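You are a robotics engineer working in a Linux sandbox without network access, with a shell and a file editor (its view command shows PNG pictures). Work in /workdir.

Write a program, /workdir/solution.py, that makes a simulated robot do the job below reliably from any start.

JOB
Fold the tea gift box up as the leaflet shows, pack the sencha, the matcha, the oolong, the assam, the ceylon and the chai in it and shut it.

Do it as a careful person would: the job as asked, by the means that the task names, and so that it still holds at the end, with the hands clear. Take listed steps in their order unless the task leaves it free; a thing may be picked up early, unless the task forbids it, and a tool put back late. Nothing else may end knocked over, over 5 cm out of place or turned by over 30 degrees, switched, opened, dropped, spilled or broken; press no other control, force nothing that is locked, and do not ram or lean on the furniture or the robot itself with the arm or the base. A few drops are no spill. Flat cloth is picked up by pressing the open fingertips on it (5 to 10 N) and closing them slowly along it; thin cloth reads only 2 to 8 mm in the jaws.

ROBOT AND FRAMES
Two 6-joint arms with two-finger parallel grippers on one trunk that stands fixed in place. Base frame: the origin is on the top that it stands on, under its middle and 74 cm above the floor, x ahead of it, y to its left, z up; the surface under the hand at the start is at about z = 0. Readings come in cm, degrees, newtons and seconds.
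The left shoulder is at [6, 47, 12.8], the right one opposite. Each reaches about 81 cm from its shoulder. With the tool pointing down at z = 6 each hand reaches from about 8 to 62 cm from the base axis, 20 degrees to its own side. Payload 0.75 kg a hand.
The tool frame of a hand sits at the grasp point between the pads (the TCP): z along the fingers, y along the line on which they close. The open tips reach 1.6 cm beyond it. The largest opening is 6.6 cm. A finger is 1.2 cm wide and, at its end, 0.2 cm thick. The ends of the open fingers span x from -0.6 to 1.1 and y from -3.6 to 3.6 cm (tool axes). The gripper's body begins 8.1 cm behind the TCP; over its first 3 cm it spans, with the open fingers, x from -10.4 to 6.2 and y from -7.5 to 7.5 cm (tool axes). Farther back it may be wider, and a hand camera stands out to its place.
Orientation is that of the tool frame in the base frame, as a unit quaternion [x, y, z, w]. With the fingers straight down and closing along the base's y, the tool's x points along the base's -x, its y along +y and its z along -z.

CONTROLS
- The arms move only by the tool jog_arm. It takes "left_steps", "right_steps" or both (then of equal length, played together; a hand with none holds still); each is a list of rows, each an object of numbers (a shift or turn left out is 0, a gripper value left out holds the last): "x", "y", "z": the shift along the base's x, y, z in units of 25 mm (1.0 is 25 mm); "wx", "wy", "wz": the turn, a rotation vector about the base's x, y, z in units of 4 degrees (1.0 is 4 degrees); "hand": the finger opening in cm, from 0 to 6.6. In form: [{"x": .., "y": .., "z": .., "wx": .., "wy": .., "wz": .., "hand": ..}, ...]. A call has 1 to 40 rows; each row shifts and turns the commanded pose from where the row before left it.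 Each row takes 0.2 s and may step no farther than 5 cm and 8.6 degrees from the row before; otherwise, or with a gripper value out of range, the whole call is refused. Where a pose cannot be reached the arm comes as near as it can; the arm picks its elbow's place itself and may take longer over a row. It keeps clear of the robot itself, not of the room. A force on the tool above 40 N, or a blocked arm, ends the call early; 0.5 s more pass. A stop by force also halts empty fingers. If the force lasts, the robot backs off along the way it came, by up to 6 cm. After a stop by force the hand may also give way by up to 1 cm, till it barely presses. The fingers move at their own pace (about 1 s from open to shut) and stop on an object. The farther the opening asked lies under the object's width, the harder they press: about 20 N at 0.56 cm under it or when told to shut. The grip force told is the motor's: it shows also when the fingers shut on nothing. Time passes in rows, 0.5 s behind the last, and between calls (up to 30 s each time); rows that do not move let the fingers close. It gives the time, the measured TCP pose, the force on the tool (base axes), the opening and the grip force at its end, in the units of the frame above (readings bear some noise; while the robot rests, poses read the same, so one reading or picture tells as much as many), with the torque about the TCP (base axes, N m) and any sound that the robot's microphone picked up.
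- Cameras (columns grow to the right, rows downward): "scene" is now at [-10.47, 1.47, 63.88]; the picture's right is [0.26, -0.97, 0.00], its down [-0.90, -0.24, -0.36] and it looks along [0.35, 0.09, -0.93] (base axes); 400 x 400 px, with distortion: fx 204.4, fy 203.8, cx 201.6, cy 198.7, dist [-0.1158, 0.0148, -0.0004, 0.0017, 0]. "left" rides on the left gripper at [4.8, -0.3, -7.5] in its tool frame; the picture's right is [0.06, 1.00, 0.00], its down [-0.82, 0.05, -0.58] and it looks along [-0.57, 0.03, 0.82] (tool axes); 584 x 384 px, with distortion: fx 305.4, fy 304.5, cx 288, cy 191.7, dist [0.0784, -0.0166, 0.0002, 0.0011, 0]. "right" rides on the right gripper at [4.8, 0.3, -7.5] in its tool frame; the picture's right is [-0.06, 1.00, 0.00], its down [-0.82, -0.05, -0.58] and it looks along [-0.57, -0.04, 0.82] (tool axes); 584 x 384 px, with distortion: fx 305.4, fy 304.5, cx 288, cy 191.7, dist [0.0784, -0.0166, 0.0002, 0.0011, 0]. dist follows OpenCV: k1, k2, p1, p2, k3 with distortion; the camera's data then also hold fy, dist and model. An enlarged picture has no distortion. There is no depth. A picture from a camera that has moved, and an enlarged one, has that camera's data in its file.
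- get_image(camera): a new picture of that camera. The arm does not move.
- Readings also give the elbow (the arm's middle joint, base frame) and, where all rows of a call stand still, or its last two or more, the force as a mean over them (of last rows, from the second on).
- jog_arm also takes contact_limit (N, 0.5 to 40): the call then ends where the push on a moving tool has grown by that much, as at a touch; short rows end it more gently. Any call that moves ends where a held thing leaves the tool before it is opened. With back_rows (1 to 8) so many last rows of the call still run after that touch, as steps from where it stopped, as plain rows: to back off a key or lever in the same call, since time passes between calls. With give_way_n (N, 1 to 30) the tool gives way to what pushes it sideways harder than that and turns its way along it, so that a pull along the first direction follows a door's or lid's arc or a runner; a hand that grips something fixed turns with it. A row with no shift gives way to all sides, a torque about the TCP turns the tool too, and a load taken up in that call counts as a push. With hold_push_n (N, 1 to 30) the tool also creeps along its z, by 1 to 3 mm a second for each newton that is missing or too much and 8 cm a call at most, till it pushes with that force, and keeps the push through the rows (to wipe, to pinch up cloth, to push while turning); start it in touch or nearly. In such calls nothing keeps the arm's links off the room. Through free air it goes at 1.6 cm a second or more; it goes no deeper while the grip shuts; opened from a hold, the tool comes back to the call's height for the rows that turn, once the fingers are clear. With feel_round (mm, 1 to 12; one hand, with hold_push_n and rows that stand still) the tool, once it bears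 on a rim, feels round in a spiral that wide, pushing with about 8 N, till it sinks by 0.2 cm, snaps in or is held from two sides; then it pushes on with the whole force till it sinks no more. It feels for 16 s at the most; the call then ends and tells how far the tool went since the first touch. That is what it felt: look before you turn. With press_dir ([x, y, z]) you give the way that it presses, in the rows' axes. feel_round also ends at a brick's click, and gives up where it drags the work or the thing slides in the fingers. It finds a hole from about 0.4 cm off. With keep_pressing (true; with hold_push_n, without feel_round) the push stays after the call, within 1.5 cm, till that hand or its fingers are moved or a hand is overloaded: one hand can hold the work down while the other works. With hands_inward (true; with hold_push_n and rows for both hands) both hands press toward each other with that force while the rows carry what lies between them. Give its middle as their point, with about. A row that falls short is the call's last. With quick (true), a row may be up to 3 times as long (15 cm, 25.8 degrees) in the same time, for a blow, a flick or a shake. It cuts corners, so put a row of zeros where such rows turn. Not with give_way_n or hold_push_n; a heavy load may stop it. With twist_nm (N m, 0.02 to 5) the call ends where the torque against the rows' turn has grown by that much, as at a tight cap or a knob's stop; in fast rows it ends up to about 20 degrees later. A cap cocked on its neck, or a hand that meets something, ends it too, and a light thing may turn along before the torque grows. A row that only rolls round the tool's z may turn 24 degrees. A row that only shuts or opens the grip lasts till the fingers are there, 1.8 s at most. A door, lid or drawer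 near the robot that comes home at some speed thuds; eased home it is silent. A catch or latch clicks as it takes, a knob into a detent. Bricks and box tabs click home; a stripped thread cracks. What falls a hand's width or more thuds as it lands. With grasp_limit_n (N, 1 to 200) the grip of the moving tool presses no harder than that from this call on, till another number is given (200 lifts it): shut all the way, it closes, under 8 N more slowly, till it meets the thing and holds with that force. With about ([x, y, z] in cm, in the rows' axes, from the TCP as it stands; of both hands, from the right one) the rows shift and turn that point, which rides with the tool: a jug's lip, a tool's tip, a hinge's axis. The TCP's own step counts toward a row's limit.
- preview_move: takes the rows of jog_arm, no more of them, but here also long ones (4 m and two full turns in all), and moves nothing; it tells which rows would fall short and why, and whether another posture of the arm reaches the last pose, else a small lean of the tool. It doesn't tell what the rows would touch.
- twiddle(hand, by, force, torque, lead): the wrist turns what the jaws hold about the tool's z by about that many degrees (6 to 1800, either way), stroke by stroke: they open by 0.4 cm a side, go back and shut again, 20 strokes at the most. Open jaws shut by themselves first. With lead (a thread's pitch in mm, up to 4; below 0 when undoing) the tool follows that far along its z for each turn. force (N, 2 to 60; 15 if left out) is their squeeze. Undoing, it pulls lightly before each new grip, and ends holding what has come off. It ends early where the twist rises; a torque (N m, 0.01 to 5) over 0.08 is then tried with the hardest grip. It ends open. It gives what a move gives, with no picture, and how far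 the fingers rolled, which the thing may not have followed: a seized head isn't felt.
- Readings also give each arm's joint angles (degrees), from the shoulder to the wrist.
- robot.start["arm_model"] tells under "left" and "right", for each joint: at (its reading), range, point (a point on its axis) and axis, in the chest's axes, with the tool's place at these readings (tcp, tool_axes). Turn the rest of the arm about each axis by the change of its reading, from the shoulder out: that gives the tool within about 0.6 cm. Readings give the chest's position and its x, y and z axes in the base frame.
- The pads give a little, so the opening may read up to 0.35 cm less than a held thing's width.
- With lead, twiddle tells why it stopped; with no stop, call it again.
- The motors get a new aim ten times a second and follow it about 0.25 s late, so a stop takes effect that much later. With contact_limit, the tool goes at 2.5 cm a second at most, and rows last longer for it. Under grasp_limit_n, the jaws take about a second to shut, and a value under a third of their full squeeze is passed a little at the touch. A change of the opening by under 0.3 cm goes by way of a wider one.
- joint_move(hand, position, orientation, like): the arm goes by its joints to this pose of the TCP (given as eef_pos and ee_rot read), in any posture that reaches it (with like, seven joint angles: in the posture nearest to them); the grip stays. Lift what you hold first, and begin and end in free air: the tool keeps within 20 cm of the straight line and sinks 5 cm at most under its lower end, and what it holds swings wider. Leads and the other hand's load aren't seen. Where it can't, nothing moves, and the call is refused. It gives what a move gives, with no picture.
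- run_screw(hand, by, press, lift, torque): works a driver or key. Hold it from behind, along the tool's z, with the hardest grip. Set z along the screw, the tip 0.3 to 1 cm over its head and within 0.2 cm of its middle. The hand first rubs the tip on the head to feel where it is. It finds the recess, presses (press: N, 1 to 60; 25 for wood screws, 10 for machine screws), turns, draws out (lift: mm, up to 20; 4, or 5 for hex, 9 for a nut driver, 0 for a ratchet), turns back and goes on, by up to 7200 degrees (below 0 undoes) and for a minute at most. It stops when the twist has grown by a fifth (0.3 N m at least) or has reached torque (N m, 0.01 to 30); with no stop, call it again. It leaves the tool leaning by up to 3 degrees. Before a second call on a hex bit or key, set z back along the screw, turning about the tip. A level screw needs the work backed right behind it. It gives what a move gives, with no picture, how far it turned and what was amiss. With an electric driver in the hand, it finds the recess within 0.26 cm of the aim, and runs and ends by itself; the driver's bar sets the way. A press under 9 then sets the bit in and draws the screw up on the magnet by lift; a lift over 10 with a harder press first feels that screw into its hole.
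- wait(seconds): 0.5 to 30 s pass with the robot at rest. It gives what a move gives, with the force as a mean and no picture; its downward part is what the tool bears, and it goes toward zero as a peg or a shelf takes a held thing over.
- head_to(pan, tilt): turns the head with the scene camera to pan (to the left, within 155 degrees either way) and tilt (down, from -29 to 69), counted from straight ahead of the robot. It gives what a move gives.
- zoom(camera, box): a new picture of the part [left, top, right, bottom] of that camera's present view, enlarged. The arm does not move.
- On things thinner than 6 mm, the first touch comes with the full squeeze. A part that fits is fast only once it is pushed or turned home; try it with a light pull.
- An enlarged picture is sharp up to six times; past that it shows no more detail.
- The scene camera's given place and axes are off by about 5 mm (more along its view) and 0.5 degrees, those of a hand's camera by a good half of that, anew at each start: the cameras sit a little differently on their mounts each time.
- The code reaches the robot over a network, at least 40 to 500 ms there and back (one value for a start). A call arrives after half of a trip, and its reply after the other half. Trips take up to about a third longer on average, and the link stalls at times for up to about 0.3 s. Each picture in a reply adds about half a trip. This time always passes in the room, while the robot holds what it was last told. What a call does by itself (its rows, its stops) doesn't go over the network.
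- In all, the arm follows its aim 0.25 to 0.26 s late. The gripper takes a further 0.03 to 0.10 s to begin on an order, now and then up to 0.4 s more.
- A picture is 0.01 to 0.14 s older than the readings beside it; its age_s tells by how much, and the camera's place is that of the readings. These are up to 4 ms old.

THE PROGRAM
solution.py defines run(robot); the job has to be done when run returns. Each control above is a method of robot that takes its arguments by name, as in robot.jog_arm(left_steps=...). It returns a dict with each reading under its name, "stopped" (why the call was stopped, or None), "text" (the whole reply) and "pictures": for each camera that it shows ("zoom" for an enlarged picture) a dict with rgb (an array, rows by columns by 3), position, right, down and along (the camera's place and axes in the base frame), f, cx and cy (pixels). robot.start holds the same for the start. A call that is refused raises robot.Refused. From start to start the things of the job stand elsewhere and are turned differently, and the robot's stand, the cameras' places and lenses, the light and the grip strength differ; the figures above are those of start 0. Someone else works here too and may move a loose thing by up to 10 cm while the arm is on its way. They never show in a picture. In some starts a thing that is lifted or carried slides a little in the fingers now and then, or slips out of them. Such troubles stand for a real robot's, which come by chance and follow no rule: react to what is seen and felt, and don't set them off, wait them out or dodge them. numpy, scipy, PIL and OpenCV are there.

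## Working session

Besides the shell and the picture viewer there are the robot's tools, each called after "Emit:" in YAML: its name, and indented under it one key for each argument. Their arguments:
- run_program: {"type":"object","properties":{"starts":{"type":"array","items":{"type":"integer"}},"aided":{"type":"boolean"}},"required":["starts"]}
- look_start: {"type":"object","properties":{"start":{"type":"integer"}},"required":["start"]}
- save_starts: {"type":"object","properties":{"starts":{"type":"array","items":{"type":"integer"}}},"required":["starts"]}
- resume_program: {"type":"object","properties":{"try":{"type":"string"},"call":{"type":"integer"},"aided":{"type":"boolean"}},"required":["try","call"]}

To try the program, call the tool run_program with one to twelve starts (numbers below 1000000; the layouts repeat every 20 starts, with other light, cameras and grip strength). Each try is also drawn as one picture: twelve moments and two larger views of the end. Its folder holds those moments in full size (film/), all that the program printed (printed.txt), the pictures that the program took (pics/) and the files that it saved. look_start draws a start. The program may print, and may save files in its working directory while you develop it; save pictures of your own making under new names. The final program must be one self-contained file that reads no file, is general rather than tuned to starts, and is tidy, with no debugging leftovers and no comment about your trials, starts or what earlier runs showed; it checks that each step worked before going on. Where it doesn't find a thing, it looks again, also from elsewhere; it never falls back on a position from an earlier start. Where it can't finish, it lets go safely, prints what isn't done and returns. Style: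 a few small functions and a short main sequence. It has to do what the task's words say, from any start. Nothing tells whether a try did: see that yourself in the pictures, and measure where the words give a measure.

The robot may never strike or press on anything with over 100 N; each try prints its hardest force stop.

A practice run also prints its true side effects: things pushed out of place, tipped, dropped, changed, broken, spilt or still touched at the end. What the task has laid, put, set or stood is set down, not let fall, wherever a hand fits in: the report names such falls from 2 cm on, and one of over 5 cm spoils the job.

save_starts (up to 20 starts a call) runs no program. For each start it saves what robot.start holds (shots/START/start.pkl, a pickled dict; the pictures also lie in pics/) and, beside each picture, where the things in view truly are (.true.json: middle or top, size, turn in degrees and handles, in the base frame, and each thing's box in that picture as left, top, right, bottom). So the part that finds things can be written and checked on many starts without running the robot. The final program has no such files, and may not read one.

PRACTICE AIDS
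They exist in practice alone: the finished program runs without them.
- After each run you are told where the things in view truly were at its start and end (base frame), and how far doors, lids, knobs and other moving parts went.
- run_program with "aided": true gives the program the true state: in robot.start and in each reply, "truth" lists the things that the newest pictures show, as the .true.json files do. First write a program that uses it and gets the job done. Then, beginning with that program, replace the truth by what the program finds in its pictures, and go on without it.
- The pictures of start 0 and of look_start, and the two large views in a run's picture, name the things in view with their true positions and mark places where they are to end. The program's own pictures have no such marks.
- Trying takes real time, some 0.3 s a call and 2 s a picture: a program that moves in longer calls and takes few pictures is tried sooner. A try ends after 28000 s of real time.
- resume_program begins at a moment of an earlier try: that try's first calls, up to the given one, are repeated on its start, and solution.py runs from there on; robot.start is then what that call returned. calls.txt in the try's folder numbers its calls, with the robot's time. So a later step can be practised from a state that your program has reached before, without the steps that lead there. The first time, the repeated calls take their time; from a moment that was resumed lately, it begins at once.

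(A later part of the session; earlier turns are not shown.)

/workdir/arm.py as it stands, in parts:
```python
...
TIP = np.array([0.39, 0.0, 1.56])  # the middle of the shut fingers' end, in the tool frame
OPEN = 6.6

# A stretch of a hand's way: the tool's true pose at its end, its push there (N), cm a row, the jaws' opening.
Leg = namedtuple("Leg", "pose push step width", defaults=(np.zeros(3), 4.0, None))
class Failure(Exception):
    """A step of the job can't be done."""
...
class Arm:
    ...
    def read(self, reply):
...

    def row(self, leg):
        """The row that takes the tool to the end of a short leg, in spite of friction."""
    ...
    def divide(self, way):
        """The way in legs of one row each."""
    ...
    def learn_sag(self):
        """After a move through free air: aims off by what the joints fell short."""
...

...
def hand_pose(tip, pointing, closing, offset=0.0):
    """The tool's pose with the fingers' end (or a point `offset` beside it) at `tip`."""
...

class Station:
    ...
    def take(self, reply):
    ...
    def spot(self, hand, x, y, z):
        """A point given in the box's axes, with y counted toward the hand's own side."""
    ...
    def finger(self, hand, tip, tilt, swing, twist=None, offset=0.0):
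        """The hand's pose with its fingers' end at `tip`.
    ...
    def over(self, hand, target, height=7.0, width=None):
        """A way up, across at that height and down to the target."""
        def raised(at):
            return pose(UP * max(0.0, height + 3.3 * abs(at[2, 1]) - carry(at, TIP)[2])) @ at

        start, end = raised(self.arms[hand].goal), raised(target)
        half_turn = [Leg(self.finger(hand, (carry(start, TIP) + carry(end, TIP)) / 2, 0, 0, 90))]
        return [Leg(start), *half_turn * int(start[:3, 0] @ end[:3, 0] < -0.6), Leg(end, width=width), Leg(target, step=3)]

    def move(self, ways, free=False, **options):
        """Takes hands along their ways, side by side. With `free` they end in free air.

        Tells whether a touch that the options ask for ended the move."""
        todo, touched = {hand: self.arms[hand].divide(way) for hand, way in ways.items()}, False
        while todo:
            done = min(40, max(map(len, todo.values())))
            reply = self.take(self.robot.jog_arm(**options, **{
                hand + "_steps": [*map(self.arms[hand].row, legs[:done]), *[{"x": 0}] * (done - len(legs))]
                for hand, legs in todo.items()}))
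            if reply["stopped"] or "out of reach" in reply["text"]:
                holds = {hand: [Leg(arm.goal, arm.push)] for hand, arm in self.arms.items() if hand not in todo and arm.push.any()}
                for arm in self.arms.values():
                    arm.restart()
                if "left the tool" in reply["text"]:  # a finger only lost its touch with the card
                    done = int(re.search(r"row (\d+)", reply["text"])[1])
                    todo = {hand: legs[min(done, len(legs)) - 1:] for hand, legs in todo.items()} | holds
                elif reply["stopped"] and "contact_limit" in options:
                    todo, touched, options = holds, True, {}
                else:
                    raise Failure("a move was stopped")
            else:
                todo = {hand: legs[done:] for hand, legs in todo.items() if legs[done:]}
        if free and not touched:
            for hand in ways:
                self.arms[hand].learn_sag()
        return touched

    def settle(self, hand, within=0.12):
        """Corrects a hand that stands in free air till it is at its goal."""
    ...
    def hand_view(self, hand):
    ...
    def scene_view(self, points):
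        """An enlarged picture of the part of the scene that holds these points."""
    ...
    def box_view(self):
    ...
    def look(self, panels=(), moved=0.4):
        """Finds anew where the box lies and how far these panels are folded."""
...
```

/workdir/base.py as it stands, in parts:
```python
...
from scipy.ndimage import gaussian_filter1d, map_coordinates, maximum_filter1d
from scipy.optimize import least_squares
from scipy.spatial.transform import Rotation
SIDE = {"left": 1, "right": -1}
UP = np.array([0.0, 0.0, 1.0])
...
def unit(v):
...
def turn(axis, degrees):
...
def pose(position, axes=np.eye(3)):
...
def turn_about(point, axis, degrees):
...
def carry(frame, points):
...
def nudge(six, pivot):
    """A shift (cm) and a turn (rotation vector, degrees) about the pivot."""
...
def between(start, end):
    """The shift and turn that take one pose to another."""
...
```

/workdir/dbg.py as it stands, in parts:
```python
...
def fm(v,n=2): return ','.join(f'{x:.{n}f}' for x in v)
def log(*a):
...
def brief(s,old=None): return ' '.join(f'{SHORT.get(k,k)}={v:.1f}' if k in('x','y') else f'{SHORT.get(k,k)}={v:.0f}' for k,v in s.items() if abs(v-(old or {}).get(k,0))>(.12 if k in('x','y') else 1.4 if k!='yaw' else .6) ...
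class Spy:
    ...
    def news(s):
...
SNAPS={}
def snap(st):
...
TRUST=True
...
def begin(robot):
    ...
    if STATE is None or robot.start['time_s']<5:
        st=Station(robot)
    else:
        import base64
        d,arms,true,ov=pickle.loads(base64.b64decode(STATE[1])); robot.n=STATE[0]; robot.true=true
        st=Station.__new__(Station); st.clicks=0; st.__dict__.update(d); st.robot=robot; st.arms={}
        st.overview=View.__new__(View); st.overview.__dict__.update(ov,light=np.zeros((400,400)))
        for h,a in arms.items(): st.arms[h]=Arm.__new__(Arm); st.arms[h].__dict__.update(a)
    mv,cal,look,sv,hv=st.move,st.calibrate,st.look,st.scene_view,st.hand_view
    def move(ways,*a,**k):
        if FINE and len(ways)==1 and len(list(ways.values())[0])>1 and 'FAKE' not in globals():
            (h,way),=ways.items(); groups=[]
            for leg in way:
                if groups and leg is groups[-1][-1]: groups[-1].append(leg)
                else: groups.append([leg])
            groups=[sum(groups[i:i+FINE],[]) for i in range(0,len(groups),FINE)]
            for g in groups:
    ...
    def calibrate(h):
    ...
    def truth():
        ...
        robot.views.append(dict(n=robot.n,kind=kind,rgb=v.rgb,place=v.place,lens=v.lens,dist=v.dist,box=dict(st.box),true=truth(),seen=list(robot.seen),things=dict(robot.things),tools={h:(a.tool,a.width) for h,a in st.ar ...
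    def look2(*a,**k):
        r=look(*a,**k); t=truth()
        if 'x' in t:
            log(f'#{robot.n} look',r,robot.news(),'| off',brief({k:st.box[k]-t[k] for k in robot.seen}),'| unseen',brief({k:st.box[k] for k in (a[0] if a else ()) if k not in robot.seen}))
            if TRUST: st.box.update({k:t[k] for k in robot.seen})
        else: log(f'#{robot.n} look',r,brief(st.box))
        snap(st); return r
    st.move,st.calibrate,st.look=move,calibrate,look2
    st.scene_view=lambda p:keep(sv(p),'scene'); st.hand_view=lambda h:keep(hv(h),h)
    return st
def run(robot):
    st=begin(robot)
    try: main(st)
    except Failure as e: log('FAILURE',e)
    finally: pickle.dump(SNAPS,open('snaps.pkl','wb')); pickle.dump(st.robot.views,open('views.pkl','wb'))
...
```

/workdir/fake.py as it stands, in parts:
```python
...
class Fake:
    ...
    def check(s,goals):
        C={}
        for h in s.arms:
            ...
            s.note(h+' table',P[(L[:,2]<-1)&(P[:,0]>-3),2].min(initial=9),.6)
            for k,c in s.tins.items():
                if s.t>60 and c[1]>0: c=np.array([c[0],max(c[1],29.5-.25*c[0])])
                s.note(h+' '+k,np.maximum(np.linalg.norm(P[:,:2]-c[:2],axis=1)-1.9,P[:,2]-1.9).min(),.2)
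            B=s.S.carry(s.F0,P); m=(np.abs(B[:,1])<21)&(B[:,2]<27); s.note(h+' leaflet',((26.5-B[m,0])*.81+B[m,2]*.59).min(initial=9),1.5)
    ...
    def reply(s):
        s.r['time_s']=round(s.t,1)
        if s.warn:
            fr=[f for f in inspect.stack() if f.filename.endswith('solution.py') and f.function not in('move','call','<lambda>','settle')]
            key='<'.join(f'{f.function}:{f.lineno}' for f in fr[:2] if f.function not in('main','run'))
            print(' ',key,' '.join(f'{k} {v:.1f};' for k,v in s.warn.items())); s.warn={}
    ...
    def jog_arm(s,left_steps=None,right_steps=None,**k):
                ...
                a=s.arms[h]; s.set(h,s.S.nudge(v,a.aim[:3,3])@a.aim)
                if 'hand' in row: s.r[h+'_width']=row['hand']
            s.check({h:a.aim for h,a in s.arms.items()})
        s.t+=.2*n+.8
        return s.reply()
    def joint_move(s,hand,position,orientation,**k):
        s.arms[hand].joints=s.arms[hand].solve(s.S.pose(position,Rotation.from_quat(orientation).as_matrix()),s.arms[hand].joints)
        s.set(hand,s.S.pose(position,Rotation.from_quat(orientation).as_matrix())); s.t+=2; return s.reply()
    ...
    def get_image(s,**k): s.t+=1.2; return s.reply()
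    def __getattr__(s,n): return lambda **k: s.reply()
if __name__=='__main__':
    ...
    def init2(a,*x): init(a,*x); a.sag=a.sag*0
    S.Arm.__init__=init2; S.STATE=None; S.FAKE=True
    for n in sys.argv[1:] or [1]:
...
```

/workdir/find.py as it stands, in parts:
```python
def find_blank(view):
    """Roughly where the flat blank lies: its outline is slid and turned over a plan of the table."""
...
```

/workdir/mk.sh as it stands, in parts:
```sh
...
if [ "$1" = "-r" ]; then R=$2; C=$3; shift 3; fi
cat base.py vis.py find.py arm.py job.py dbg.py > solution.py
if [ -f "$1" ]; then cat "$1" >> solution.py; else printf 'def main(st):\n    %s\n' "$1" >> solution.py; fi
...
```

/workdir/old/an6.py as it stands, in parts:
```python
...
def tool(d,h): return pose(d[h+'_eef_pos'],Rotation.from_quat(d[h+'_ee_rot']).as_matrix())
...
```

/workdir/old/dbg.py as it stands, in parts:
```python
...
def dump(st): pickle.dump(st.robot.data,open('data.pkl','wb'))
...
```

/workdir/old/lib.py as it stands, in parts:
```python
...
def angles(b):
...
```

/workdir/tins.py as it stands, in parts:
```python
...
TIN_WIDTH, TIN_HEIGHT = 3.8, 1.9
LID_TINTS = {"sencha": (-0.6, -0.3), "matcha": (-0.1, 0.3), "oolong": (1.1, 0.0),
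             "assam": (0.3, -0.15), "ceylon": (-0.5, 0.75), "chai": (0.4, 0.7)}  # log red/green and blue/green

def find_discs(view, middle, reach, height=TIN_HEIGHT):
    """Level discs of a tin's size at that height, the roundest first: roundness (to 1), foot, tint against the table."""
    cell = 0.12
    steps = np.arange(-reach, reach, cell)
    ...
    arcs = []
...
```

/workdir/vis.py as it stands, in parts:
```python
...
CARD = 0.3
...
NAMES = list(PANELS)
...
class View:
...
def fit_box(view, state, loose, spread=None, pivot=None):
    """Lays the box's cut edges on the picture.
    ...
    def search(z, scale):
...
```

```bash
cd /workdir && mkdir -p old/v060 && cp base.py vis.py find.py arm.py job.py dbg.py old/v060/ && python3 - <<'EOF'
import re
t=open('tins.py').read()
t=t[:t.index('LID_TINTS')]+'''LID_TINTS = {"sencha": (-0.6, -0.4), "matcha": (-0.06, 0.1), "oolong": (1.1, -0.25),
             "assam": (0.32, -0.3), "ceylon": (-0.45, 0.6), "chai": (0.4, 0.55)}  # log red/green and blue/green
'''+t[t.index('\n\ndef find_discs'):]
t+='''

def name_tins(discs):
    """The feet of those tins that are among the discs, by their names."""
    misfit = np.array([[0.5 * np.linalg.norm(tint - lid) - roundness for roundness, _, tint in discs] + [-0.3] * len(LID_TINTS)
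                       for lid in LID_TINTS.values()])
    return {name: discs[k][1] for name, k in zip(LID_TINTS, linear_sum_assignment(misfit)[1]) if k < len(discs)}
'''
open('tins.py','w').write(t)
b=open('base.py').read().replace('import least_squares','import least_squares, linear_sum_assignment'); open('base.py','w').write(b)
m=open('mk.sh').read().replace('find.py arm.py','find.py tins.py arm.py'); open('mk.sh','w').write(m)

a=open('arm.py').read()
a=a.replace('''        start, end = raised(self.arms[hand].goal), raised(target)
        half_turn = [Leg(self.finger(hand, (carry(start, TIP) + carry(end, TIP)) / 2, 0, 0, 90))]
        return [Leg(start), *half_turn * int(start[:3, 0] @ end[:3, 0] < -0.6), Leg(end, width=width), Leg(target, step=3)]

    def move(self, ways, free=False, **options):
        """Takes hands along their ways, side by side. With `free` they end in free air.

        Tells whether a touch that the options ask for ended the move."""
        todo, touched = {hand: self.arms[hand].divide(way) for hand, way in ways.items()}, False
        while todo:
            done = min(40, max(map(len, todo.values())))
            reply = self.take(self.robot.jog_arm(**options, **{
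''','''        if np.abs(between(self.arms[hand].goal, target)).max() < 1:
            return [Leg(target, width=width)]
        start, end = raised(self.arms[hand].goal), raised(target)
        half_way = nudge(between(start, end) / 2, start[:3, 3]) @ start
        if start[:3, 0] @ end[:3, 0] < -0.6:  # the wrist turns the way round that it can
            half_way = self.finger(hand, carry(half_way, TIP), 0, 0, 90)
        half_way[0, 3] = max(half_way[0, 3], np.sqrt(max(0, MAST_BERTH ** 2 - half_way[1, 3] ** 2)))
        return [Leg(start), Leg(half_way), Leg(end, width=width), Leg(target, step=3)]

    def move(self, ways, free=False, laden=False):
        """Takes hands along their ways, side by side. With `free` they end in free air."""
        todo = {hand: self.arms[hand].divide(way) for hand, way in ways.items() if way}
        while todo:
            done = min(40, max(map(len, todo.values())))
            reply = self.take(self.robot.jog_arm(**{
''')
a=a.replace('''                if "left the tool" in reply["text"]:  # a finger only lost its touch with the card
                    done = int(re.search(r"row (\\d+)", reply["text"])[1])
                    todo = {hand: legs[min(done, len(legs)) - 1:] for hand, legs in todo.items()} | holds
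                elif reply["stopped"] and "contact_limit" in options:
                    todo, touched, options = holds, True, {}
                else:
                    raise Failure("a move was stopped")
''','''                if laden or "left the tool" not in reply["text"]:
                    raise Failure("a move was stopped")
                done = int(re.search(r"row (\\d+)", reply["text"])[1])  # a finger only lost its touch with the card
                todo = {hand: legs[min(done, len(legs)) - 1:] for hand, legs in todo.items()} | holds
''')
a=a.replace('''        if free and not touched:
            for hand in ways:
                self.arms[hand].learn_sag()
        return touched
''','''        for hand in ways if free else ():
            self.arms[hand].learn_sag()
''')
a=a.replace('OPEN = 6.6\n','OPEN = 6.6\nMAST_BERTH = 12.0  # how far a passing hand keeps from the trunk\n')
open('arm.py','w').write(a)
EOF
cat > job.py <<'EOF'


# ---------------------------------------------------------------- handling the card

OTHER = {"left": "right", "right": "left"}
FORK = 3.2  # the jaws' opening when one finger goes under the card
ANY = (-90, 180)


def arc(start, end, gap=10):
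    return np.linspace(start, end, int(np.ceil(abs(end - start) / gap)) + 1)


def aside(st, hand):
    """The way of a hand to its waiting place, where it hides nothing."""
    return st.over(hand, st.finger(hand, np.array([24, 5 + 29 * SIDE[hand], 12]), 15, 30))


def park(st):
    st.move({hand: aside(st, hand) for hand in SIDE})


def let_go(st, hand, at=None, back=4.5):
    at = st.arms[hand].goal if at is None else at
    return [Leg(at, width=2.6)] * 3 + [Leg(pose(-back * at[:3, 2]) @ at, step=2)]


def back_off(st):
    """Takes both hands off the card, wherever they are."""
    st.move({hand: let_go(st, hand) for hand in SIDE})
    park(st)


def repeat(st, step, hand, wanted):
    """Does a step till a look finds these panels within their wanted angles."""
    for _ in range(3):
        try:
            step(st, hand)
        except Failure:
            back_off(st)
        st.look(wanted, moved=0.7)
        if all(low <= st.box[panel] <= high for panel, (low, high) in wanted.items()):
            return
    raise Failure(f"the {next(iter(wanted))} panel won't fold")


def hold_down(st, hand, x, y, ways=None, force=20, tilt=25):
    """Pins the card to the table with the shut fingers, while the other hand goes its way."""
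    arm = st.arms[hand]
    down = st.finger(hand, st.spot(hand, x, y, CARD), tilt, 35, -12)
    if arm.push.any() and np.linalg.norm(between(arm.goal, down)[:3]) < 1.5:
        return st.move(ways or {})
    way = st.over(hand, pose(1.2 * UP) @ down, width=0) + [Leg(down, step=0.6), Leg(down, -0.55 * force * UP)]
    st.move({hand: way, **(ways or {})})
    missing = force - arm.force[2]
    if missing > 4:
        st.move({hand: [Leg(down, arm.push - 0.6 * missing * UP)]})


def fork(st, hand, point, tilt=45, swing=32):
    """The pose of a leaning hand with its lower fingertip at the point."""
    return st.finger(hand, point, tilt, swing, offset=np.copysign(FORK / 2, tilt))


def behind(at, frame, depth):
    """Sets the shut fingers against the back of a panel whose edge they pass by that depth."""
    hull = [(x + slope * d, y * (0.2 + 0.42 * d), TIP[2] - d)
            for x, slope in ((-0.1, -0.32), (0.88, 0.17)) for y in (1, -1) for d in (0, depth)]
    return pose(-carry(np.linalg.inv(frame) @ at, hull)[:, 2].max() * frame[:3, 2]) @ at


def grip_pose(st, hand, panel, spot, inward, twist=45, **angles):
    """The pose of a hand whose fingers point `inward` over a panel's edge and end at the spot (both in the flat blank).

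    Of its two ways round, it is the one nearer to that twist."""
    frame = st.frame(panel, **angles)
    jaws = turn(UP, st.box["yaw"] - SIDE[hand] * twist)[:, 1]
    return hand_pose(carry(frame, (*spot, CARD / 2)), frame[:3, :3] @ (*inward, 0), frame[:3, 2] * np.sign(frame[:3, 2] @ jaws))


def pinch(st, hand, grip, ways=None, opening=3.6):
    way = st.over(hand, pose(-4 * grip[:3, 2]) @ grip, width=opening) + [Leg(grip, step=1.2)]
    st.move({hand: way, **(ways or {})}, free=True)
    st.move({hand: [Leg(grip, width=0)] * 3})


def pinch_side(st, hand, x=0):
    """Takes hold of a standing side from above, while the other hand goes aside."""
    grip = grip_pose(st, hand, f"{hand} side", (x, SIDE[hand] * 10.5), (-0.1 * x, -SIDE[hand]))
    pinch(st, hand, grip, {OTHER[hand]: aside(st, OTHER[hand])})


def bending(st, hand, panel, stages):
    """The way of a hand that holds a panel and takes it through these stages, each a set of creases' angles."""
    held = np.linalg.inv(st.frame(panel)) @ st.arms[hand].goal
    return [Leg(st.frame(panel, **angles) @ held, step=1) for angles in stages]


def swung(st, hand, point, axis, angle):
    """The way of a hand that swings what it holds about a line, given in the box's axes."""
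    line = carry(st.frame(), point), st.frame()[:3, :3] @ axis
    return [Leg(turn_about(*line, a) @ st.arms[hand].goal, step=1.5) for a in arc(0, angle, 6)]


def slip_under(st, hand, under, lift, width=FORK):
    """The other hand lifts the card along the way `lift`, and lowers it again once this finger is under it."""
    other = OTHER[hand]
    before = pose(-4 * under[:3, 2] * (1, 1, 0.4)) @ under
    st.move({other: lift, hand: st.over(hand, before, 7, width)})
    st.settle(hand, 0.25)
    st.move({hand: [Leg(under, step=0.8)]})
    st.move({other: lift[::-1]})


def fold_over(st, hand, panel, spot, most, swing=32, tilts=(45, 25, 20), first=None):
    """The finger at this spot under a panel presses it over that far; it springs back by a good third.

    With `first` (an x and a swing) the finger starts elsewhere, and slides to the spot once the panel is up."""
    way = []
    for angle in arc(max(12, st.box[panel] - 5), most):
        x, swing_now = (np.interp(angle, (50, 85), ends) for ends in zip(first or (spot[0], swing), (spot[0], swing)))
        point = carry(st.frame(panel, **{panel: angle}), (x, SIDE[hand] * spot[1], -0.25))
        way.append(Leg(fork(st, hand, point, np.interp(angle, (45, 100, 160), tilts), swing_now), step=0.7, width=FORK))
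    end = way[-1].pose
    st.move({hand: way + way[-1:] * 8 + [Leg(pose(-end[:3, 2] * (7, 7, 4.8)) @ end, step=1.2)]})


# ---------------------------------------------------------------- the sides and their ears


def get_ready(st):
    """Finds the blank, and learns from it how the cameras and the arms truly stand."""
    st.box.update(find_blank(st.overview))
    st.move({hand: [Leg(st.finger(hand, st.spot(hand, -3, 18, 14), 10, 15))] for hand in SIDE}, free=True)
    loose, spread = {"x": 0.7, "y": 0.7, "yaw": 2.0}, np.diag([0.01, 0.01, 0.8, 0.01, 0.01, 0.01]) ** 2
    st.box, st.scene_shift, _, _ = fit_box(st.box_view(), st.box, loose, spread)
    st.flat = st.frame()
    for x, y, z, tilt, swing, twist in ((-6, 11, 10, 10, 15, 15), (-4, 11, 6, 15, 40, 75), (-3, 11, 5, 35, 30, 20)):
        st.move({hand: [Leg(st.finger(hand, st.spot(hand, x, y, z), tilt, swing, twist))] for hand in SIDE}, free=True)
        for hand in SIDE:
            st.calibrate(hand)


def pin_floor(st, hand, ways=None):
    hold_down(st, hand, 3.5, 2.6, ways, 27)


def beside_ear(st, hand):
    return fork(st, hand, st.spot(hand, 11.8, 13.8, 1.5), swing=45)


def lift_ear(st, hand):
    """Bends a back ear off the table by the friction of a fingertip that pushes on its edge."""
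    s, side, ear = SIDE[hand], f"{hand} side", f"{hand} back ear"
    edge, out = np.array([10.5, s * 11.86, 0]), unit([1, s * 1.85, 0])

    def at(point):
        return st.finger(hand, point, 20, 28.4, offset=OPEN / 2)

    floor = st.frame()
    pin_floor(st, OTHER[hand], {hand: st.over(hand, at(carry(floor, edge + 0.5 * out + UP)), width=OPEN)})
    st.calibrate(hand)
    st.move({hand: [Leg(at(carry(floor, edge + 0.45 * out + 0.05 * UP)), step=0.3),
                    Leg(at(carry(floor, edge - 0.1 * out)), -floor[:3, :3] @ out * 8, 0.3)]})
    touch = carry(np.linalg.inv(floor), st.arms[hand].tip(s * OPEN / 2))
    frames = [st.frame(ear, **{side: a, ear: b}) for a, b in ((0, 0), (6, 16), (7, 30), (7, 42))]
    st.move({hand: [Leg(at(carry(f, touch + 0.2 * UP) - 0.2 * UP), -23 * f[:3, :3] @ out, 0.25) for f in frames]})
    st.move({hand: [Leg(pose(floor[:3, :3] @ out * 1.5) @ st.arms[hand].goal, step=0.5),
                    Leg(beside_ear(st, hand), width=FORK)]}, free=True)
    st.box[ear] = 15


def wedge_side(st, hand):
    """Slides a fingertip under a raised ear to the side's corner, and bends the side up from there."""
    if st.box[f"{hand} back ear"] < 8:
        repeat(st, lift_ear, hand, {f"{hand} back ear": (8, 60)})
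    pin_floor(st, OTHER[hand], {hand: st.over(hand, beside_ear(st, hand), width=FORK)})
    st.calibrate(hand)
    path = ((10.9, 12.9, 0.1), (9.4, 11.6, 0.05), (5.8, 11.5, 0.1))
    st.move({hand: [Leg(fork(st, hand, st.spot(hand, *point), swing=45), step=0.5) for point in path]})
    fold_over(st, hand, f"{hand} side", (1.5, 11.45), 95, first=(5.3, 45))
    st.box[f"{hand} side"] = 45


def straighten_ear(st, hand):
    ear, side = f"{hand} back ear", f"{hand} side"
    pin_floor(st, OTHER[hand])
    pinch(st, hand, grip_pose(st, hand, ear, (9.2, SIDE[hand] * 10.7), (0, -SIDE[hand]), 0))
    way = bending(st, hand, ear, [{side: a, ear: b} for a, b in ((70, 5), (86, 0), *[(86, -22)] * 4, (70, 0))])
    st.move({hand: way + let_go(st, hand, way[-1].pose)})
    st.box[ear] = 0


def fold_side(st, hand):
    """Gets a finger under a side that is off the table, and presses it over on the floor."""
    side = f"{hand} side"
    pin_floor(st, OTHER[hand])
    st.look([side])
    _, y, z = carry(np.linalg.inv(st.frame()) @ st.frame(side), (0, SIDE[hand] * 12.5, 0))
    y, z = abs(y), max(z - 1.1, 0.55)
    outside = fork(st, hand, st.spot(hand, 1, y + 1.8, z))
    st.move({hand: st.over(hand, pose(2 * UP) @ outside, 5, FORK) + [Leg(outside, step=1.5)]}, free=True)
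    st.settle(hand, 0.2)
    st.move({hand: [Leg(fork(st, hand, st.spot(hand, 1, y - 0.4, z)), step=0.7)]})
    fold_over(st, hand, side, (1, 11.55), 162)
    st.move({hand: aside(st, hand)})
    st.box.update({side: 82, f"{hand} front ear": -25, f"{hand} back ear": -25})


def shift_box(st, hand, back):
    """Slides the box, by the side that the hand holds, clear of the trunk and that far back from the leaflet."""
    def drawn_back(frame):
        flap = carry(np.linalg.inv(st.flat) @ frame, [(27, 6, 0), (27, -6, 0)])[:, 0].max()
        return pose((27 - back - flap, 0, 0)) @ frame

    y, yaw = 15.5, -15
    held = np.linalg.inv(st.frame()) @ st.arms[hand].goal
    frames = [drawn_back(st.frame(y=st.box["y"] + t * (y - st.box["y"]), yaw=st.box["yaw"] + t * (yaw - st.box["yaw"])))
              for t in (0, 0.5, 1)]
    st.move({hand: [Leg(frame @ held, step=1.2) for frame in frames]})
    st.box.update(x=frames[-1][0, 3], y=y, yaw=yaw)


def seesaw(st, hand):
    """Pins a flat side to the table while the other hand swings the floor up, so that it stands up a little after."""
    other = OTHER[hand]
    pinch_side(st, other)
    shift_box(st, other, 1.7)
    st.look(moved=0.7)
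    hold_down(st, hand, 0, 9.8, tilt=37)
    way = swung(st, other, (0, SIDE[hand] * 8.15, CARD / 2), (SIDE[other], 0, 0), 46)
    st.move({other: way + way[-1:] * 6})
    st.move({hand: [Leg(pose(UP * 1.2) @ st.arms[hand].goal), Leg(fork(st, hand, st.spot(hand, 4.5, 15, 3.5)), width=FORK)]})
    st.move({other: way[::-1]})
    st.box[f"{hand} side"] = 19
    st.look([f"{hand} side"], moved=0.7)
    shift_box(st, other, 1.4)
    st.move({other: let_go(st, other)})


def fold_front_ear(st, hand):
    """Pinches a front ear from above and twists it in, well past the square."""
    ear, side = f"{hand} front ear", f"{hand} side"
    st.move({OTHER[hand]: aside(st, OTHER[hand])})
    hold_down(st, OTHER[hand], 14, 4)
    st.look([side, ear])
    st.move({hand: st.over(hand, st.finger(hand, st.spot(hand, -8, 8.3, 7.5), 10, 90, 179))}, free=True)
    st.box[side] = min(st.box[side] + 8, 88)
    pinch(st, hand, grip_pose(st, hand, ear, (-9.2, SIDE[hand] * 10.7), (-0.17, -SIDE[hand]), 180 - st.box[ear]))
    way = bending(st, hand, ear, [{side: 88, ear: a} for a in (*arc(st.box[ear], 150, 14), *[150] * 8, *arc(150, 92, 14))])
    st.move({hand: way + let_go(st, hand, way[-1].pose)})
    st.move({hand: aside(st, hand)})
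    st.box.update({side: 80, ear: 83})


def sweep_back_ear(st, hand):
    """Pushes a back ear round till it lies against its side; it springs back to the square."""
    ear = f"{hand} back ear"
    frames = [st.frame(ear, **{ear: angle}) for angle in arc(-50, 176, 12)]
    way = [Leg(behind(st.finger(hand, carry(f, (9.4, SIDE[hand] * 10.6, 0)), 12, 30), f, 1.8), step=0.9) for f in frames]
    hold_down(st, OTHER[hand], 0, 3, {hand: st.over(hand, pose(3 * UP) @ way[0].pose, width=0)})
    st.settle(hand, 0.2)
    st.move({hand: way + way[-1:] * 8 + way[:-5:-1] + [Leg(pose(4.5 * UP) @ way[-4].pose, step=1.5)]})
    park(st)
    st.box[ear] = 94


# ---------------------------------------------------------------- the front wall


def raise_front(st, hand):
    """Raises the front wall, and creases the rim above it by a twist of the pinched inner wall."""
    other = OTHER[hand]
    pinch_side(st, other)
    lift = [Leg(pose(st.frame()[:3, :3] @ (0, SIDE[hand] * z ** 2 / 30, z)) @ st.arms[other].goal, step=1.2)
            for z in (0, 1.2, 2.4, 3.6)]
    slip_under(st, hand, fork(st, hand, st.spot(hand, -15.2, 2.5, 0.4), -45, 90), lift)
    st.move({other: let_go(st, other)})
    hold_down(st, other, 8.5, 4)
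    way = []
    for angle in arc(10, 90):
        point = carry(st.frame("front", front=angle), (np.interp(angle, (60, 90), (-14.8, -13)), SIDE[hand] * 4.2, -0.1))
        way.append(Leg(fork(st, hand, point, np.interp(angle, (45, 90), (-45, -8)), 90), step=0.8))
    st.move({hand: way})
    grips = [grip_pose(st, hand, "rim", (-11.1, SIDE[hand] * 4.2), (1, 0), 90, front=a, rim=b)
             for a, b in ((88, 0), (75, 15), (60, 35), (45, 55), (30, 80), (45, 50))]
    st.move({hand: [Leg(pose(st.frame()[:3, 0] * 1.2) @ grips[0], step=0.8), Leg(grips[0], step=0.4, width=0)] + [Leg(grips[0])] * 3})
    way = [Leg(grip, step=0.6) for grip in grips]
    st.move({hand: way[:-1] + way[-2:-1] * 8 + way[-1:] + let_go(st, hand, grips[-1], 7.5)})
    st.move({hand: aside(st, hand)})
    st.box.update(front=43, rim=37)


def astride(st, hand, front, roll, height=None):
    """The hand with one fingertip on the inner wall as it rolls over, the other at that height on the front wall."""
    frame = np.linalg.inv(st.frame()) @ st.frame("inner", front=front, rim=min(roll, 96), inner=max(roll - 96, 0))
    inner = carry(frame, (-15.35, 0, -0.1))
    outer = inner - (3.4, 0, 2.8) if height is None else np.array([-6.8, 0, height])
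    (x, _, z), (dx, _, dz) = outer, inner - outer
    tip, width = st.spot(hand, x, 4.4, z), np.hypot(dx, dz)
    lean = turn_about(tip, st.frame()[:3, 0], SIDE[hand] * np.interp(roll, (80, 150), (0, -20)))
    at = lean @ st.finger(hand, tip, -np.degrees(np.arctan2(dz, dx)), 90, offset=-width / 2)
    return Leg(at, -UP * 4 * np.sin(np.radians(roll)), 0.5, width - 0.4 * roll / 180 * (height is not None))


def roll_front(st, hand):
    """One finger rolls the inner wall over the ears while the other backs the front wall; then the jaws close on both."""
    arm, other = st.arms[hand], OTHER[hand]
    st.clicks = 0
    pinch_side(st, other, 3.5)
    st.move({other: bending(st, other, f"{other} side", [{f"{other} side": 90}])})
    st.box[f"{other} side"] = 90
    st.look(["front", "rim"])
    front, roll = st.box["front"], st.box["rim"] + st.box["inner"]
    start = astride(st, hand, front - 10, roll - 15)
    stages = [(front, roll), (65, 48), (85, 55)]
    stages += [(90, *stage) for stage in ((75, 4.0), (90, 3.7), (105, 3.3), (120, 2.7), (135, 2.1), (150, 1.5))]
    st.move({hand: st.over(hand, start.pose, 9, start.width) + [astride(st, hand, *stage) for stage in stages]})
    for _ in range(3):
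        shut = astride(st, hand, 90, 180, 1.1).pose
        shut = pose(UP * (arm.tip()[2] + 0.15 - carry(shut, TIP)[2])) @ shut
        st.move({hand: [Leg(shut, step=0.3, width=0)] + [Leg(shut)] * 5})
        if arm.width < 1.15:
            st.move({other: let_go(st, other)})
            return lock_front(st, hand)
        st.move({hand: [astride(st, hand, 90, 140, 1.9)] * 3 + [astride(st, hand, 90, 150, 1.5)]})
    raise Failure("the inner wall doesn't come down")


def lock_front(st, hand):
    """The other hand presses on the rim while this one loosens and renews its grip, till the tabs click home."""
    shut, other = st.arms[hand].goal, OTHER[hand]
    for force in (16, 20, 24):
        if st.clicks < 2:
            press = st.finger(other, st.spot(hand, -6.1, -4.5, 4.7), 35, 38)
            st.move({other: [Leg(pose(1.5 * UP) @ press, step=2, width=0)]}, free=True)
            st.settle(other)
            st.move({other: [Leg(press, -force * UP, 0.5)]})
            st.move({hand: [Leg(shut, width=1.3)] * 4 + [Leg(shut, width=0)] * 4})
            st.move({other: [Leg(pose(2 * UP) @ press)]})
    if not st.clicks:
        raise Failure("the tabs don't click home")
    st.move({hand: let_go(st, hand), other: aside(st, other)})
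    st.move({hand: aside(st, hand)})
    st.box.update({name: 90 for name in NAMES if name in ("front", "rim", "inner") or name.endswith(("side", "front ear"))})


# ---------------------------------------------------------------- the back wall and the lid


def pushing_lid(st, hand, edge, stages):
    """The way of a hand that pushes the lid from behind near that edge; a stage gives its two creases' angles."""
    way = []
    for back, lid in stages:
        frame = st.frame("lid", back=back, lid=lid)
        at = st.finger(hand, carry(frame, (17.5, SIDE[hand] * (edge - 1.7), 0)), np.interp(back + lid, (70, 160), (50, 25)), 22)
        way.append(Leg(behind(at, frame, 2.4), frame[:3, 2] * np.interp(back, (20, 90), (0, 2)), 1.2))
    return way


def raise_back(st, hand):
    """Tips the box to get under the lid, and raises the back wall by it; then slides the box to where both hands reach."""
    other = OTHER[hand]
    grip = grip_pose(st, other, f"{other} front ear", (-9.6, SIDE[other] * 10.8), (-0.36, -SIDE[other]), 90)
    pinch(st, other, grip, {hand: aside(st, hand)})
    way = pushing_lid(st, hand, 11.3, [(back, 0) for back in arc(18, 98)])
    slip_under(st, hand, way[0].pose, swung(st, other, (-6.8, 0, 0), (0, -1, 0), 15), 0)
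    st.move({hand: way + way[-1:] * 8 + way[:0:-1] + [Leg(pose(st.frame()[:3, 1] * 5 * SIDE[hand]) @ way[1].pose)]})
    place = {"x": 13.4, "y": 10, "yaw": -5}
    way = bending(st, other, "floor", [place])
    st.move({other: way + let_go(st, other, way[-1].pose)})
    park(st)
    st.box.update(place, back=37)


def fold_flap(st, hand):
    """Twists the flap up while laying the lid down, and presses it over on the lid."""
    hold_down(st, OTHER[hand], 1, 2.6)
    pinch(st, hand, grip_pose(st, hand, "flap", (25.3, SIDE[hand] * 4), (-1, -SIDE[hand] * 0.4), 90))
    stages = [{"back": t * st.box["back"], "lid": 0, "flap": 100 * (1 - t)} for t in np.linspace(1, 0, 8)]
    st.move({hand: bending(st, hand, "flap", stages)})
    st.box.update(stages[-1])
    hold_down(st, OTHER[hand], 12.6, 6.2, tilt=35)
    fold_over(st, hand, "flap", (26, 4), 175, 90, (5, 5, 20))
    park(st)
    st.box.update(back=14, flap=84)


def fold_wing(st, hand):
    """A finger goes under the wing; the other hand pins the lid, and the wing is pressed over on it."""
    wing = f"{hand} wing"
    outside, under = (fork(st, hand, st.spot(hand, 16.8, y, 0.5)) for y in (12.8, 10.4))
    st.move({hand: st.over(hand, outside, width=FORK)}, free=True)
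    st.settle(hand, 0.2)
    st.move({hand: [Leg(under, step=0.8)]})
    hold_down(st, OTHER[hand], 15, 3)
    st.box["back"] = 0
    fold_over(st, hand, wing, (16.8, 10.35), 175)
    park(st)
    st.box.update({"back": 14, wing: 89})


def shut_lid(st, hand):
    """The hand pushes the lid over. The other pins the front wall at first, then tucks the flap in."""
    other = OTHER[hand]

    def on_lid(lids):
        return pushing_lid(st, hand, 7.7, [(90, lid) for lid in lids])

    def on_flap(lid, flap, depth):
        frame = st.frame("flap", back=90, lid=lid, flap=flap)
        at = st.finger(other, carry(frame, (23.4 + depth, SIDE[other] * 2, 0)), 48, -80, 10)
        return Leg(behind(at, frame, 0), step=0.6)

    lid = np.clip(st.box["lid"] - 8, 0, 45)
    way = pushing_lid(st, hand, 7.7, [(back, lid) for back in arc(max(st.box["back"] - 5, 16), 90)]) + on_lid(arc(lid, 52))
    pin = st.finger(other, st.spot(other, -6.0, 3.5, 5.13), 42, -80, 10)
    beside = pose(4 * SIDE[hand] * st.frame()[:3, 1] + 0.5 * UP) @ way[0].pose
    st.move({other: st.over(other, pose(1.2 * UP) @ pin, width=0), hand: st.over(hand, beside, width=0)}, free=True)
    st.settle(other)
    st.move({other: [Leg(pin, step=0.6), Leg(pin, -9 * UP)]})
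    st.move({hand: way})
    st.move({other: [Leg(pose(-4 * pin[:3, 2]) @ pin, step=1.5), on_flap(62, 50, 2.4)]}, free=True)
    st.move({hand: on_lid([60])})
    st.move({other: [on_flap(60, flap, 2.3) for flap in arc(60, 128)]})
    lids = arc(63, 78, 3)
    st.move({other: [on_flap(lid, 132, np.interp(lid, (63, 78), (2.3, 1.7))) for lid in lids], hand: on_lid(lids)})
    st.move({hand: on_lid([82])})
    st.move({other: [Leg(pose(-4 * pin[:3, 2]) @ st.arms[other].goal, step=1)]})
    home = on_lid([90])[0]
    st.move({hand: [home._replace(step=0.3)] + [home._replace(push=-8 * UP)] * 10})
    st.move({hand: [Leg(pose(4 * UP) @ home.pose, step=0.5)]})
    park(st)
    st.box.update(back=90, lid=90, flap=90)


# ---------------------------------------------------------------- packing

PLACES = [(x, y) for y in (4.5, 0, -4.5) for x in (-2.15, 2.45)]
WALLS = [(x, y, 0) for x in np.linspace(-6, 6.3, 13) for y in (8.15, -8.15)] + [
    (x, y, 0) for x in (-6, 6.3) for y in np.linspace(-8, 8, 17)]


def survey(st):
    """Looks where the box and the tins are."""
    park(st)
    st.look(["back"])
    middle, reach = np.array([15, 8, 0]), 32
    view = st.scene_view(middle + reach * np.array([[-0.6, -1, 0], [-0.6, 1, 0], [0.6, -1, 0], [0.6, 1, 0]]))
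    return name_tins(find_discs(view, middle, reach)[:14])


def is_packed(st, foot):
    return np.linalg.norm(carry(np.linalg.inv(st.frame()), foot)[:2] - PLACES, axis=1).min() < 1.1


def room(st, points, others):
    """How far each point is from the nearest of the other tins."""
    return np.min([np.full(len(points), 9.0)] + [np.linalg.norm(points[:, :2] - foot[:2], axis=1) - TIN_WIDTH / 2 for foot in others], 0)


def free_place(st, hand, others):
    """Where the next tin is to stand: the free place nearest to the hand's side, a little off it if neighbours crowd it."""
    places = carry(st.frame(), [(x, SIDE[hand] * y, CARD) for x, y in PLACES])
    place = places[np.argmax(np.minimum(room(st, places, others), 1))]
    shifts = np.array([(x, y, 0) for x in np.linspace(-0.6, 0.6, 7) for y in np.linspace(-0.6, 0.6, 7)])
    merit = np.minimum(room(st, place + shifts, others), 2.6) - 0.3 * np.linalg.norm(shifts, axis=1)
    return place + shifts[merit.argmax()]


def over_tin(st, hand, foot, twist=45):
    """The pose of the upright hand at a tin that stands on that point."""
    return st.finger(hand, foot + 0.65 * UP, 0, 0, twist)


def roomy_grip(st, hand, foot, others):
    """The twist and the opening that keep the fingers best clear of the tin's neighbours and of the walls."""
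    def merit(choice):
        twist, opening = choice
        fingers = carry(over_tin(st, hand, foot, twist), [(x, s * (opening / 2 + 0.6), 0) for x in (-0.5, 1.1) for s in (1, -1)])
        to_walls = np.linalg.norm(fingers[:, None, :2] - carry(st.frame(), WALLS)[:, :2], axis=2).min() - 0.9
        return min(room(st, fingers, others).min(), to_walls, (opening - TIN_WIDTH) / 2) - abs(twist - 45) / 1000

    return max(((twist, opening) for twist in range(-30, 121, 15) for opening in (4.6, 5.1, 5.6)), key=merit)


def pick_tin(st, hand, foot, others):
    """Takes hold of the tin that the hand's camera finds near that point."""
    arm = st.arms[hand]
    twist, opening = roomy_grip(st, hand, foot, others)
    st.move({hand: st.over(hand, pose(3 * UP) @ over_tin(st, hand, foot, twist), 8, opening)}, free=True)
    near = [seen for roundness, seen, _ in find_discs(st.hand_view(hand), foot, 5, foot[2] + TIN_HEIGHT)
            if roundness > 0.35 and np.linalg.norm(seen - foot) < 1.8]
    if not near:
        raise Failure("the tin is gone")
    grip = over_tin(st, hand, near[0], twist)
    st.move({hand: [Leg(grip, step=1.2)]}, free=True)
    st.move({hand: [Leg(grip, width=0)] * 3})
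    if not 3.2 < arm.width < 4.1:
        raise Failure("the tin isn't in the jaws")


def set_tin_down(st, hand, place):
    """Carries the tin over the wall and lowers it; where it meets a neighbour, it tries a little beside."""
    arm = st.arms[hand]
    st.move({hand: [Leg(pose(5.4 * UP) @ arm.goal, step=2)]}, free=True, laden=True)
    st.move({hand: st.over(hand, pose(5.2 * UP) @ over_tin(st, hand, place), 0)}, free=True, laden=True)
    for shift in ((0, 0, 0), (0, 0.5, 0), (0, -0.5, 0), (0.5, 0, 0), (-0.5, 0, 0)):
        down = over_tin(st, hand, place + shift)
        st.move({hand: [Leg(pose(2.7 * UP) @ down, step=1.2)]}, free=True, laden=True)
        st.settle(hand, 0.2)
        st.move({hand: [Leg(pose(0.6 * UP) @ down, step=1), Leg(down, -3 * UP, 0.3)]}, laden=True)
        if arm.tool[2, 3] - down[2, 3] < 1.15:
            return
        st.move({hand: [Leg(pose(2.7 * UP) @ arm.goal, step=1.2)]}, laden=True)
    raise Failure("the tin finds no room")


def pack_tin(st, name, tins):
    """Packs a tin, and takes it up again till it is set down well. Gives where the tins are after that."""
    for _ in range(5):
        set_down = False
        if name in tins:
            hand = "left" if tins[name][1] > 3 else "right"
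            arm, others = st.arms[hand], [foot for other, foot in tins.items() if other != name]
            try:
                pick_tin(st, hand, tins[name], others)
                set_tin_down(st, hand, free_place(st, hand, others))
                set_down = True
            except Failure:
                pass
            st.move({hand: [Leg(arm.goal, width=TIN_WIDTH + 0.6)] * 3 + [Leg(pose(6 * UP) @ arm.goal, step=1.5)]})
        tins = survey(st)
        if set_down and name in tins and is_packed(st, tins[name]):
            return tins
    raise Failure(f"the {name} can't be packed")


# ---------------------------------------------------------------- the job


def fold_sides(st):
    ears = {hand: {f"{hand} front ear": ANY, f"{hand} back ear": ANY} for hand in SIDE}
    repeat(st, wedge_side, "left", {"left side": (20, 100), "left back ear": ANY})
    repeat(st, straighten_ear, "left", {"left back ear": (-25, 10), "left side": ANY})
    repeat(st, fold_side, "left", {"left side": (74, 110), **ears["left"]})
    repeat(st, seesaw, "right", {"right side": (12, 100)})
    repeat(st, fold_side, "right", {"right side": (74, 110), **ears["right"]})


def fold_front(st):
    for hand in ("right", "left"):
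        repeat(st, fold_front_ear, hand, {f"{hand} front ear": (70, 110), f"{hand} side": ANY})
    repeat(st, raise_front, "left", {"front": (25, 95), "rim": ANY})
    repeat(st, roll_front, "left", {"front": (80, 100), "rim": ANY, "inner": ANY})


def fold_back(st):
    for hand in ("right", "left"):
        repeat(st, sweep_back_ear, hand, {f"{hand} back ear": (85, 115)})
    repeat(st, raise_back, "right", {"back": (18, 90), "lid": ANY})
    repeat(st, fold_flap, "left", {"flap": (70, 110), "back": ANY})
    for hand in ("right", "left"):
        repeat(st, fold_wing, hand, {f"{hand} wing": (81, 110), "back": ANY})


def pack_tins(st):
    tins = survey(st)
    for name in LID_TINTS:
        tins = pack_tin(st, name, tins)


def shut_box(st):
    repeat(st, shut_lid, "right", {"lid": (85, 100), "back": (83, 100), "flap": ANY})
EOF
python3 - <<'EOF'
d=open('/workdir/dbg.py').read()
old=d[d.index("    def look2("):d.index("    st.move,st.calibrate")]
new='''    def look2(*a,**k):
        before=dict(st.box); r=look(*a,**k); t=truth(); asked=list(a[0]) if a else []
        if 'x' in t and 'FAKE' not in globals():
            robot.views[-1].update(asked=asked,moved=k.get('moved',.4),fit=dict(st.box))
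            off={k:st.box[k]-t[k] for k in robot.seen}
            bad=max(abs(off.get('x',0)),abs(off.get('y',0)),abs(off.get('yaw',0))/5.5)>.45
            log(f'#{robot.n} look{" BAD" if bad else ""}',r,robot.news(),'| off',brief({k:v for k,v in off.items() if k in asked+['x','y','yaw']}),'| unseen',brief({k:st.box[k] for k in asked if k not in robot.seen}))
            if TRUST: st.box.update({k:t[k] for k in robot.seen if bad or k not in('x','y','yaw')})
        else: log(f'#{robot.n} look',r,brief(st.box))
        snap(st); return r
'''
d=d.replace(old,new)
d=d[:d.index("def run(robot):")]+'''def logged(f):
    def g(st,*a):
        tag=f.__name__+' '+' '.join(x for x in a if isinstance(x,str)); log(f'== {tag} #{st.robot.n}')
        try: return f(st,*a)
        except Failure as e: log(f'!! {tag}: {e}'); raise
    g.__name__=f.__name__; return g
for _n in 'lift_ear wedge_side straighten_ear fold_side seesaw fold_front_ear sweep_back_ear raise_front roll_front lock_front raise_back fold_flap fold_wing shut_lid pack_tin pick_tin set_tin_down back_off'.split(): globals()[_n]=logged(globals()[_n])
_survey=survey
def survey(st):
    tins=_survey(st)
    if 'FAKE' in globals(): return fake.survey(st)
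    T={k:np.array([*(np.array(st.robot.things[k]['centre'][:2])+[st.offset['x'],st.offset['y']]),0]) for k in LID_TINTS if k in st.robot.things} if hasattr(st,'offset') else {}
    bad=[k for k in T if k not in tins or np.linalg.norm(tins[k][:2]-T[k][:2])>1.2]
    log(f'#{st.robot.n} survey','BAD '+' '.join(bad) if bad else '',' '.join(f"{k[:2]}({fm(carry(np.linalg.inv(st.frame()),v)[:2],1)})" for k,v in (T or tins).items()))
    if TRUST: tins.update({k:T[k] for k in bad})
    return tins
def run(robot):
    st=begin(robot)
    try: main(st); log('DONE')
    except Failure as e: log('FAILURE',e)
    finally: pickle.dump(SNAPS,open('snaps.pkl','wb')); pickle.dump(st.robot.views,open('views.pkl','wb'))
STATE=None
'''
open('/workdir/dbg.py','w').write(d)
f=open('/workdir/fake.py').read()
f=f.replace("    def __getattr__(s,n)",'''    def survey(s,st):
        return {k:np.array([c[0],max(c[1],29.5-.25*c[0]) if c[1]>20 else c[1],0]) for k,c in s.tins.items()}
    def __getattr__(s,n)''')
f=f.replace("if s.t>60 and c[1]>0:","if s.t>60 and c[1]>20:")
f=f.replace("                if 'hand' in row: s.r[h+'_width']=row['hand']\n","""                if 'hand' in row:
                    s.r[h+'_width']=row['hand']; p=s.S.carry(a.aim,s.S.TIP)
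                    if row['hand']>4 and getattr(s,'held',None): s.tins[s.held]=p*[1,1,0]; s.held=None
                    for k,c in s.survey(None).items():
                        if row['hand']==0 and s.t>300 and np.linalg.norm(c-p)<1.2: s.held=k; s.r[h+'_width']=3.6
""")
f=f.replace("            for k,c in s.tins.items():\n","            for k,c in s.tins.items():\n                if k==getattr(s,'held',None): continue\n")
f=f.replace("S.STATE=None;","S.find_discs=lambda v,m,*a:[(1,np.array(m,float),np.zeros(2))]; S.STATE=None;")
f=f.replace("f.function not in('main','run')","f.function not in('main','run','g')")
open('/workdir/fake.py','w').write(f)
EOF
cat > e2.py <<'EOF'
def main(st):
    get_ready(st); fold_sides(st); fold_front(st); fold_back(st); pack_tins(st); shut_box(st)
EOF
./mk.sh e2.py && time python3 fake.py 15 4 17
```

```text
start 15Traceback (most recent call last):
  File "/workdir/fake.py", line 81, in <module>
    open('log.txt','w'); print('start',n); f=Fake(S,int(n)); S.find_blank=lambda v:{k:f.box[k] for k in('x','y','yaw')}; S.fake=f; S.run(f); print('time %.0f'%f.t, [l for l in open('log.txt') if 'FAIL' in l])
                                                                                                                                   ~~~~~^^^
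  File "/workdir/solution.py", line 1299, in run
    try: main(st); log('DONE')
         ~~~~^^^^
  File "/workdir/solution.py", line 1304, in main
    get_ready(st); fold_sides(st); fold_front(st); fold_back(st); pack_tins(st); shut_box(st)
                   ~~~~~~~~~~^^^^
  File "/workdir/solution.py", line 1144, in fold_sides
    repeat(st, wedge_side, "left", {"left side": (20, 100), "left back ear": ANY})
    ~~~~~~^^^^^^^^^^^^^^^^^^^^^^^^^^^^^^^^^^^^^^^^^^^^^^^^^^^^^^^^^^^^^^^^^^^^^^^^
  File "/workdir/solution.py", line 638, in repeat
    step(st, hand)
    ~~~~^^^^^^^^^^
  File "/workdir/solution.py", line 1284, in g
    try: return f(st,*a)
                ~^^^^^^^
  File "/workdir/solution.py", line 776, in wedge_side
    repeat(st, lift_ear, hand, {f"{hand} back ear": (8, 60)})
    ~~~~~~^^^^^^^^^^^^^^^^^^^^^^^^^^^^^^^^^^^^^^^^^^^^^^^^^^^
  File "/workdir/solution.py", line 638, in repeat
    step(st, hand)
    ~~~~^^^^^^^^^^
  File "/workdir/solution.py", line 1284, in g
    try: return f(st,*a)
                ~^^^^^^^
  File "/workdir/solution.py", line 761, in lift_ear
    pin_floor(st, OTHER[hand], {hand: st.over(hand, at(carry(floor, edge + 0.5 * out + UP)), width=OPEN)})
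    ~~~~~~~~~^^^^^^^^^^^^^^^^^^^^^^^^^^^^^^^^^^^^^^^^^^^^^^^^^^^^^^^^^^^^^^^^^^^^^^^^^^^^^^^^^^^^^^^^^^^^^
  File "/workdir/solution.py", line 745, in pin_floor
    hold_down(st, hand, 3.5, 2.6, ways, 27)
    ~~~~~~~~~^^^^^^^^^^^^^^^^^^^^^^^^^^^^^^
  File "/workdir/solution.py", line 654, in hold_down
    st.move({hand: way, **(ways or {})})
    ~~~~~~~^^^^^^^^^^^^^^^^^^^^^^^^^^^^^
  File "/workdir/solution.py", line 1256, in move
    try: return mv(ways,*a,**k)
                ~~^^^^^^^^^^^^^
  File "/workdir/solution.py", line 537, in move
    reply = self.take(self.robot.jog_arm(**{
                      ~~~~~~~~~~~~~~~~~~^^^^
        hand + "_steps": [*map(self.arms[hand].row, legs[:done]), *[{"x": 0}] * (done - len(legs))]
        ^^^^^^^^^^^^^^^^^^^^^^^^^^^^^^^^^^^^^^^^^^^^^^^^^^^^^^^^^^^^^^^^^^^^^^^^^^^^^^^^^^^^^^^^^^^
        for hand, legs in todo.items()}))
        ^^^^^^^^^^^^^^^^^^^^^^^^^^^^^^^^
  File "/workdir/solution.py", line 1200, in call
    s.n+=1; r=getattr(s.robot,name)(**kw); s.last={**s.last,**r}
              ~~~~~~~~~~~~~~~~~~~~~^^^^^^
  File "/workdir/fake.py", line 62, in jog_arm
    s.check({h:a.aim for h,a in s.arms.items()})
    ~~~~~~~^^^^^^^^^^^^^^^^^^^^^^^^^^^^^^^^^^^^^
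  File "/workdir/fake.py", line 37, in check
    s.note(h+' '+k,np.maximum(np.linalg.norm(P[:,:2]-c[:2],axis=1)-1.9,P[:,2]-1.9).min(),.2)
           ~~~~~^~
TypeError: can only concatenate str (not "function") to str

real	0m2.274s
user	0m1.869s
sys	0m0.184s
```

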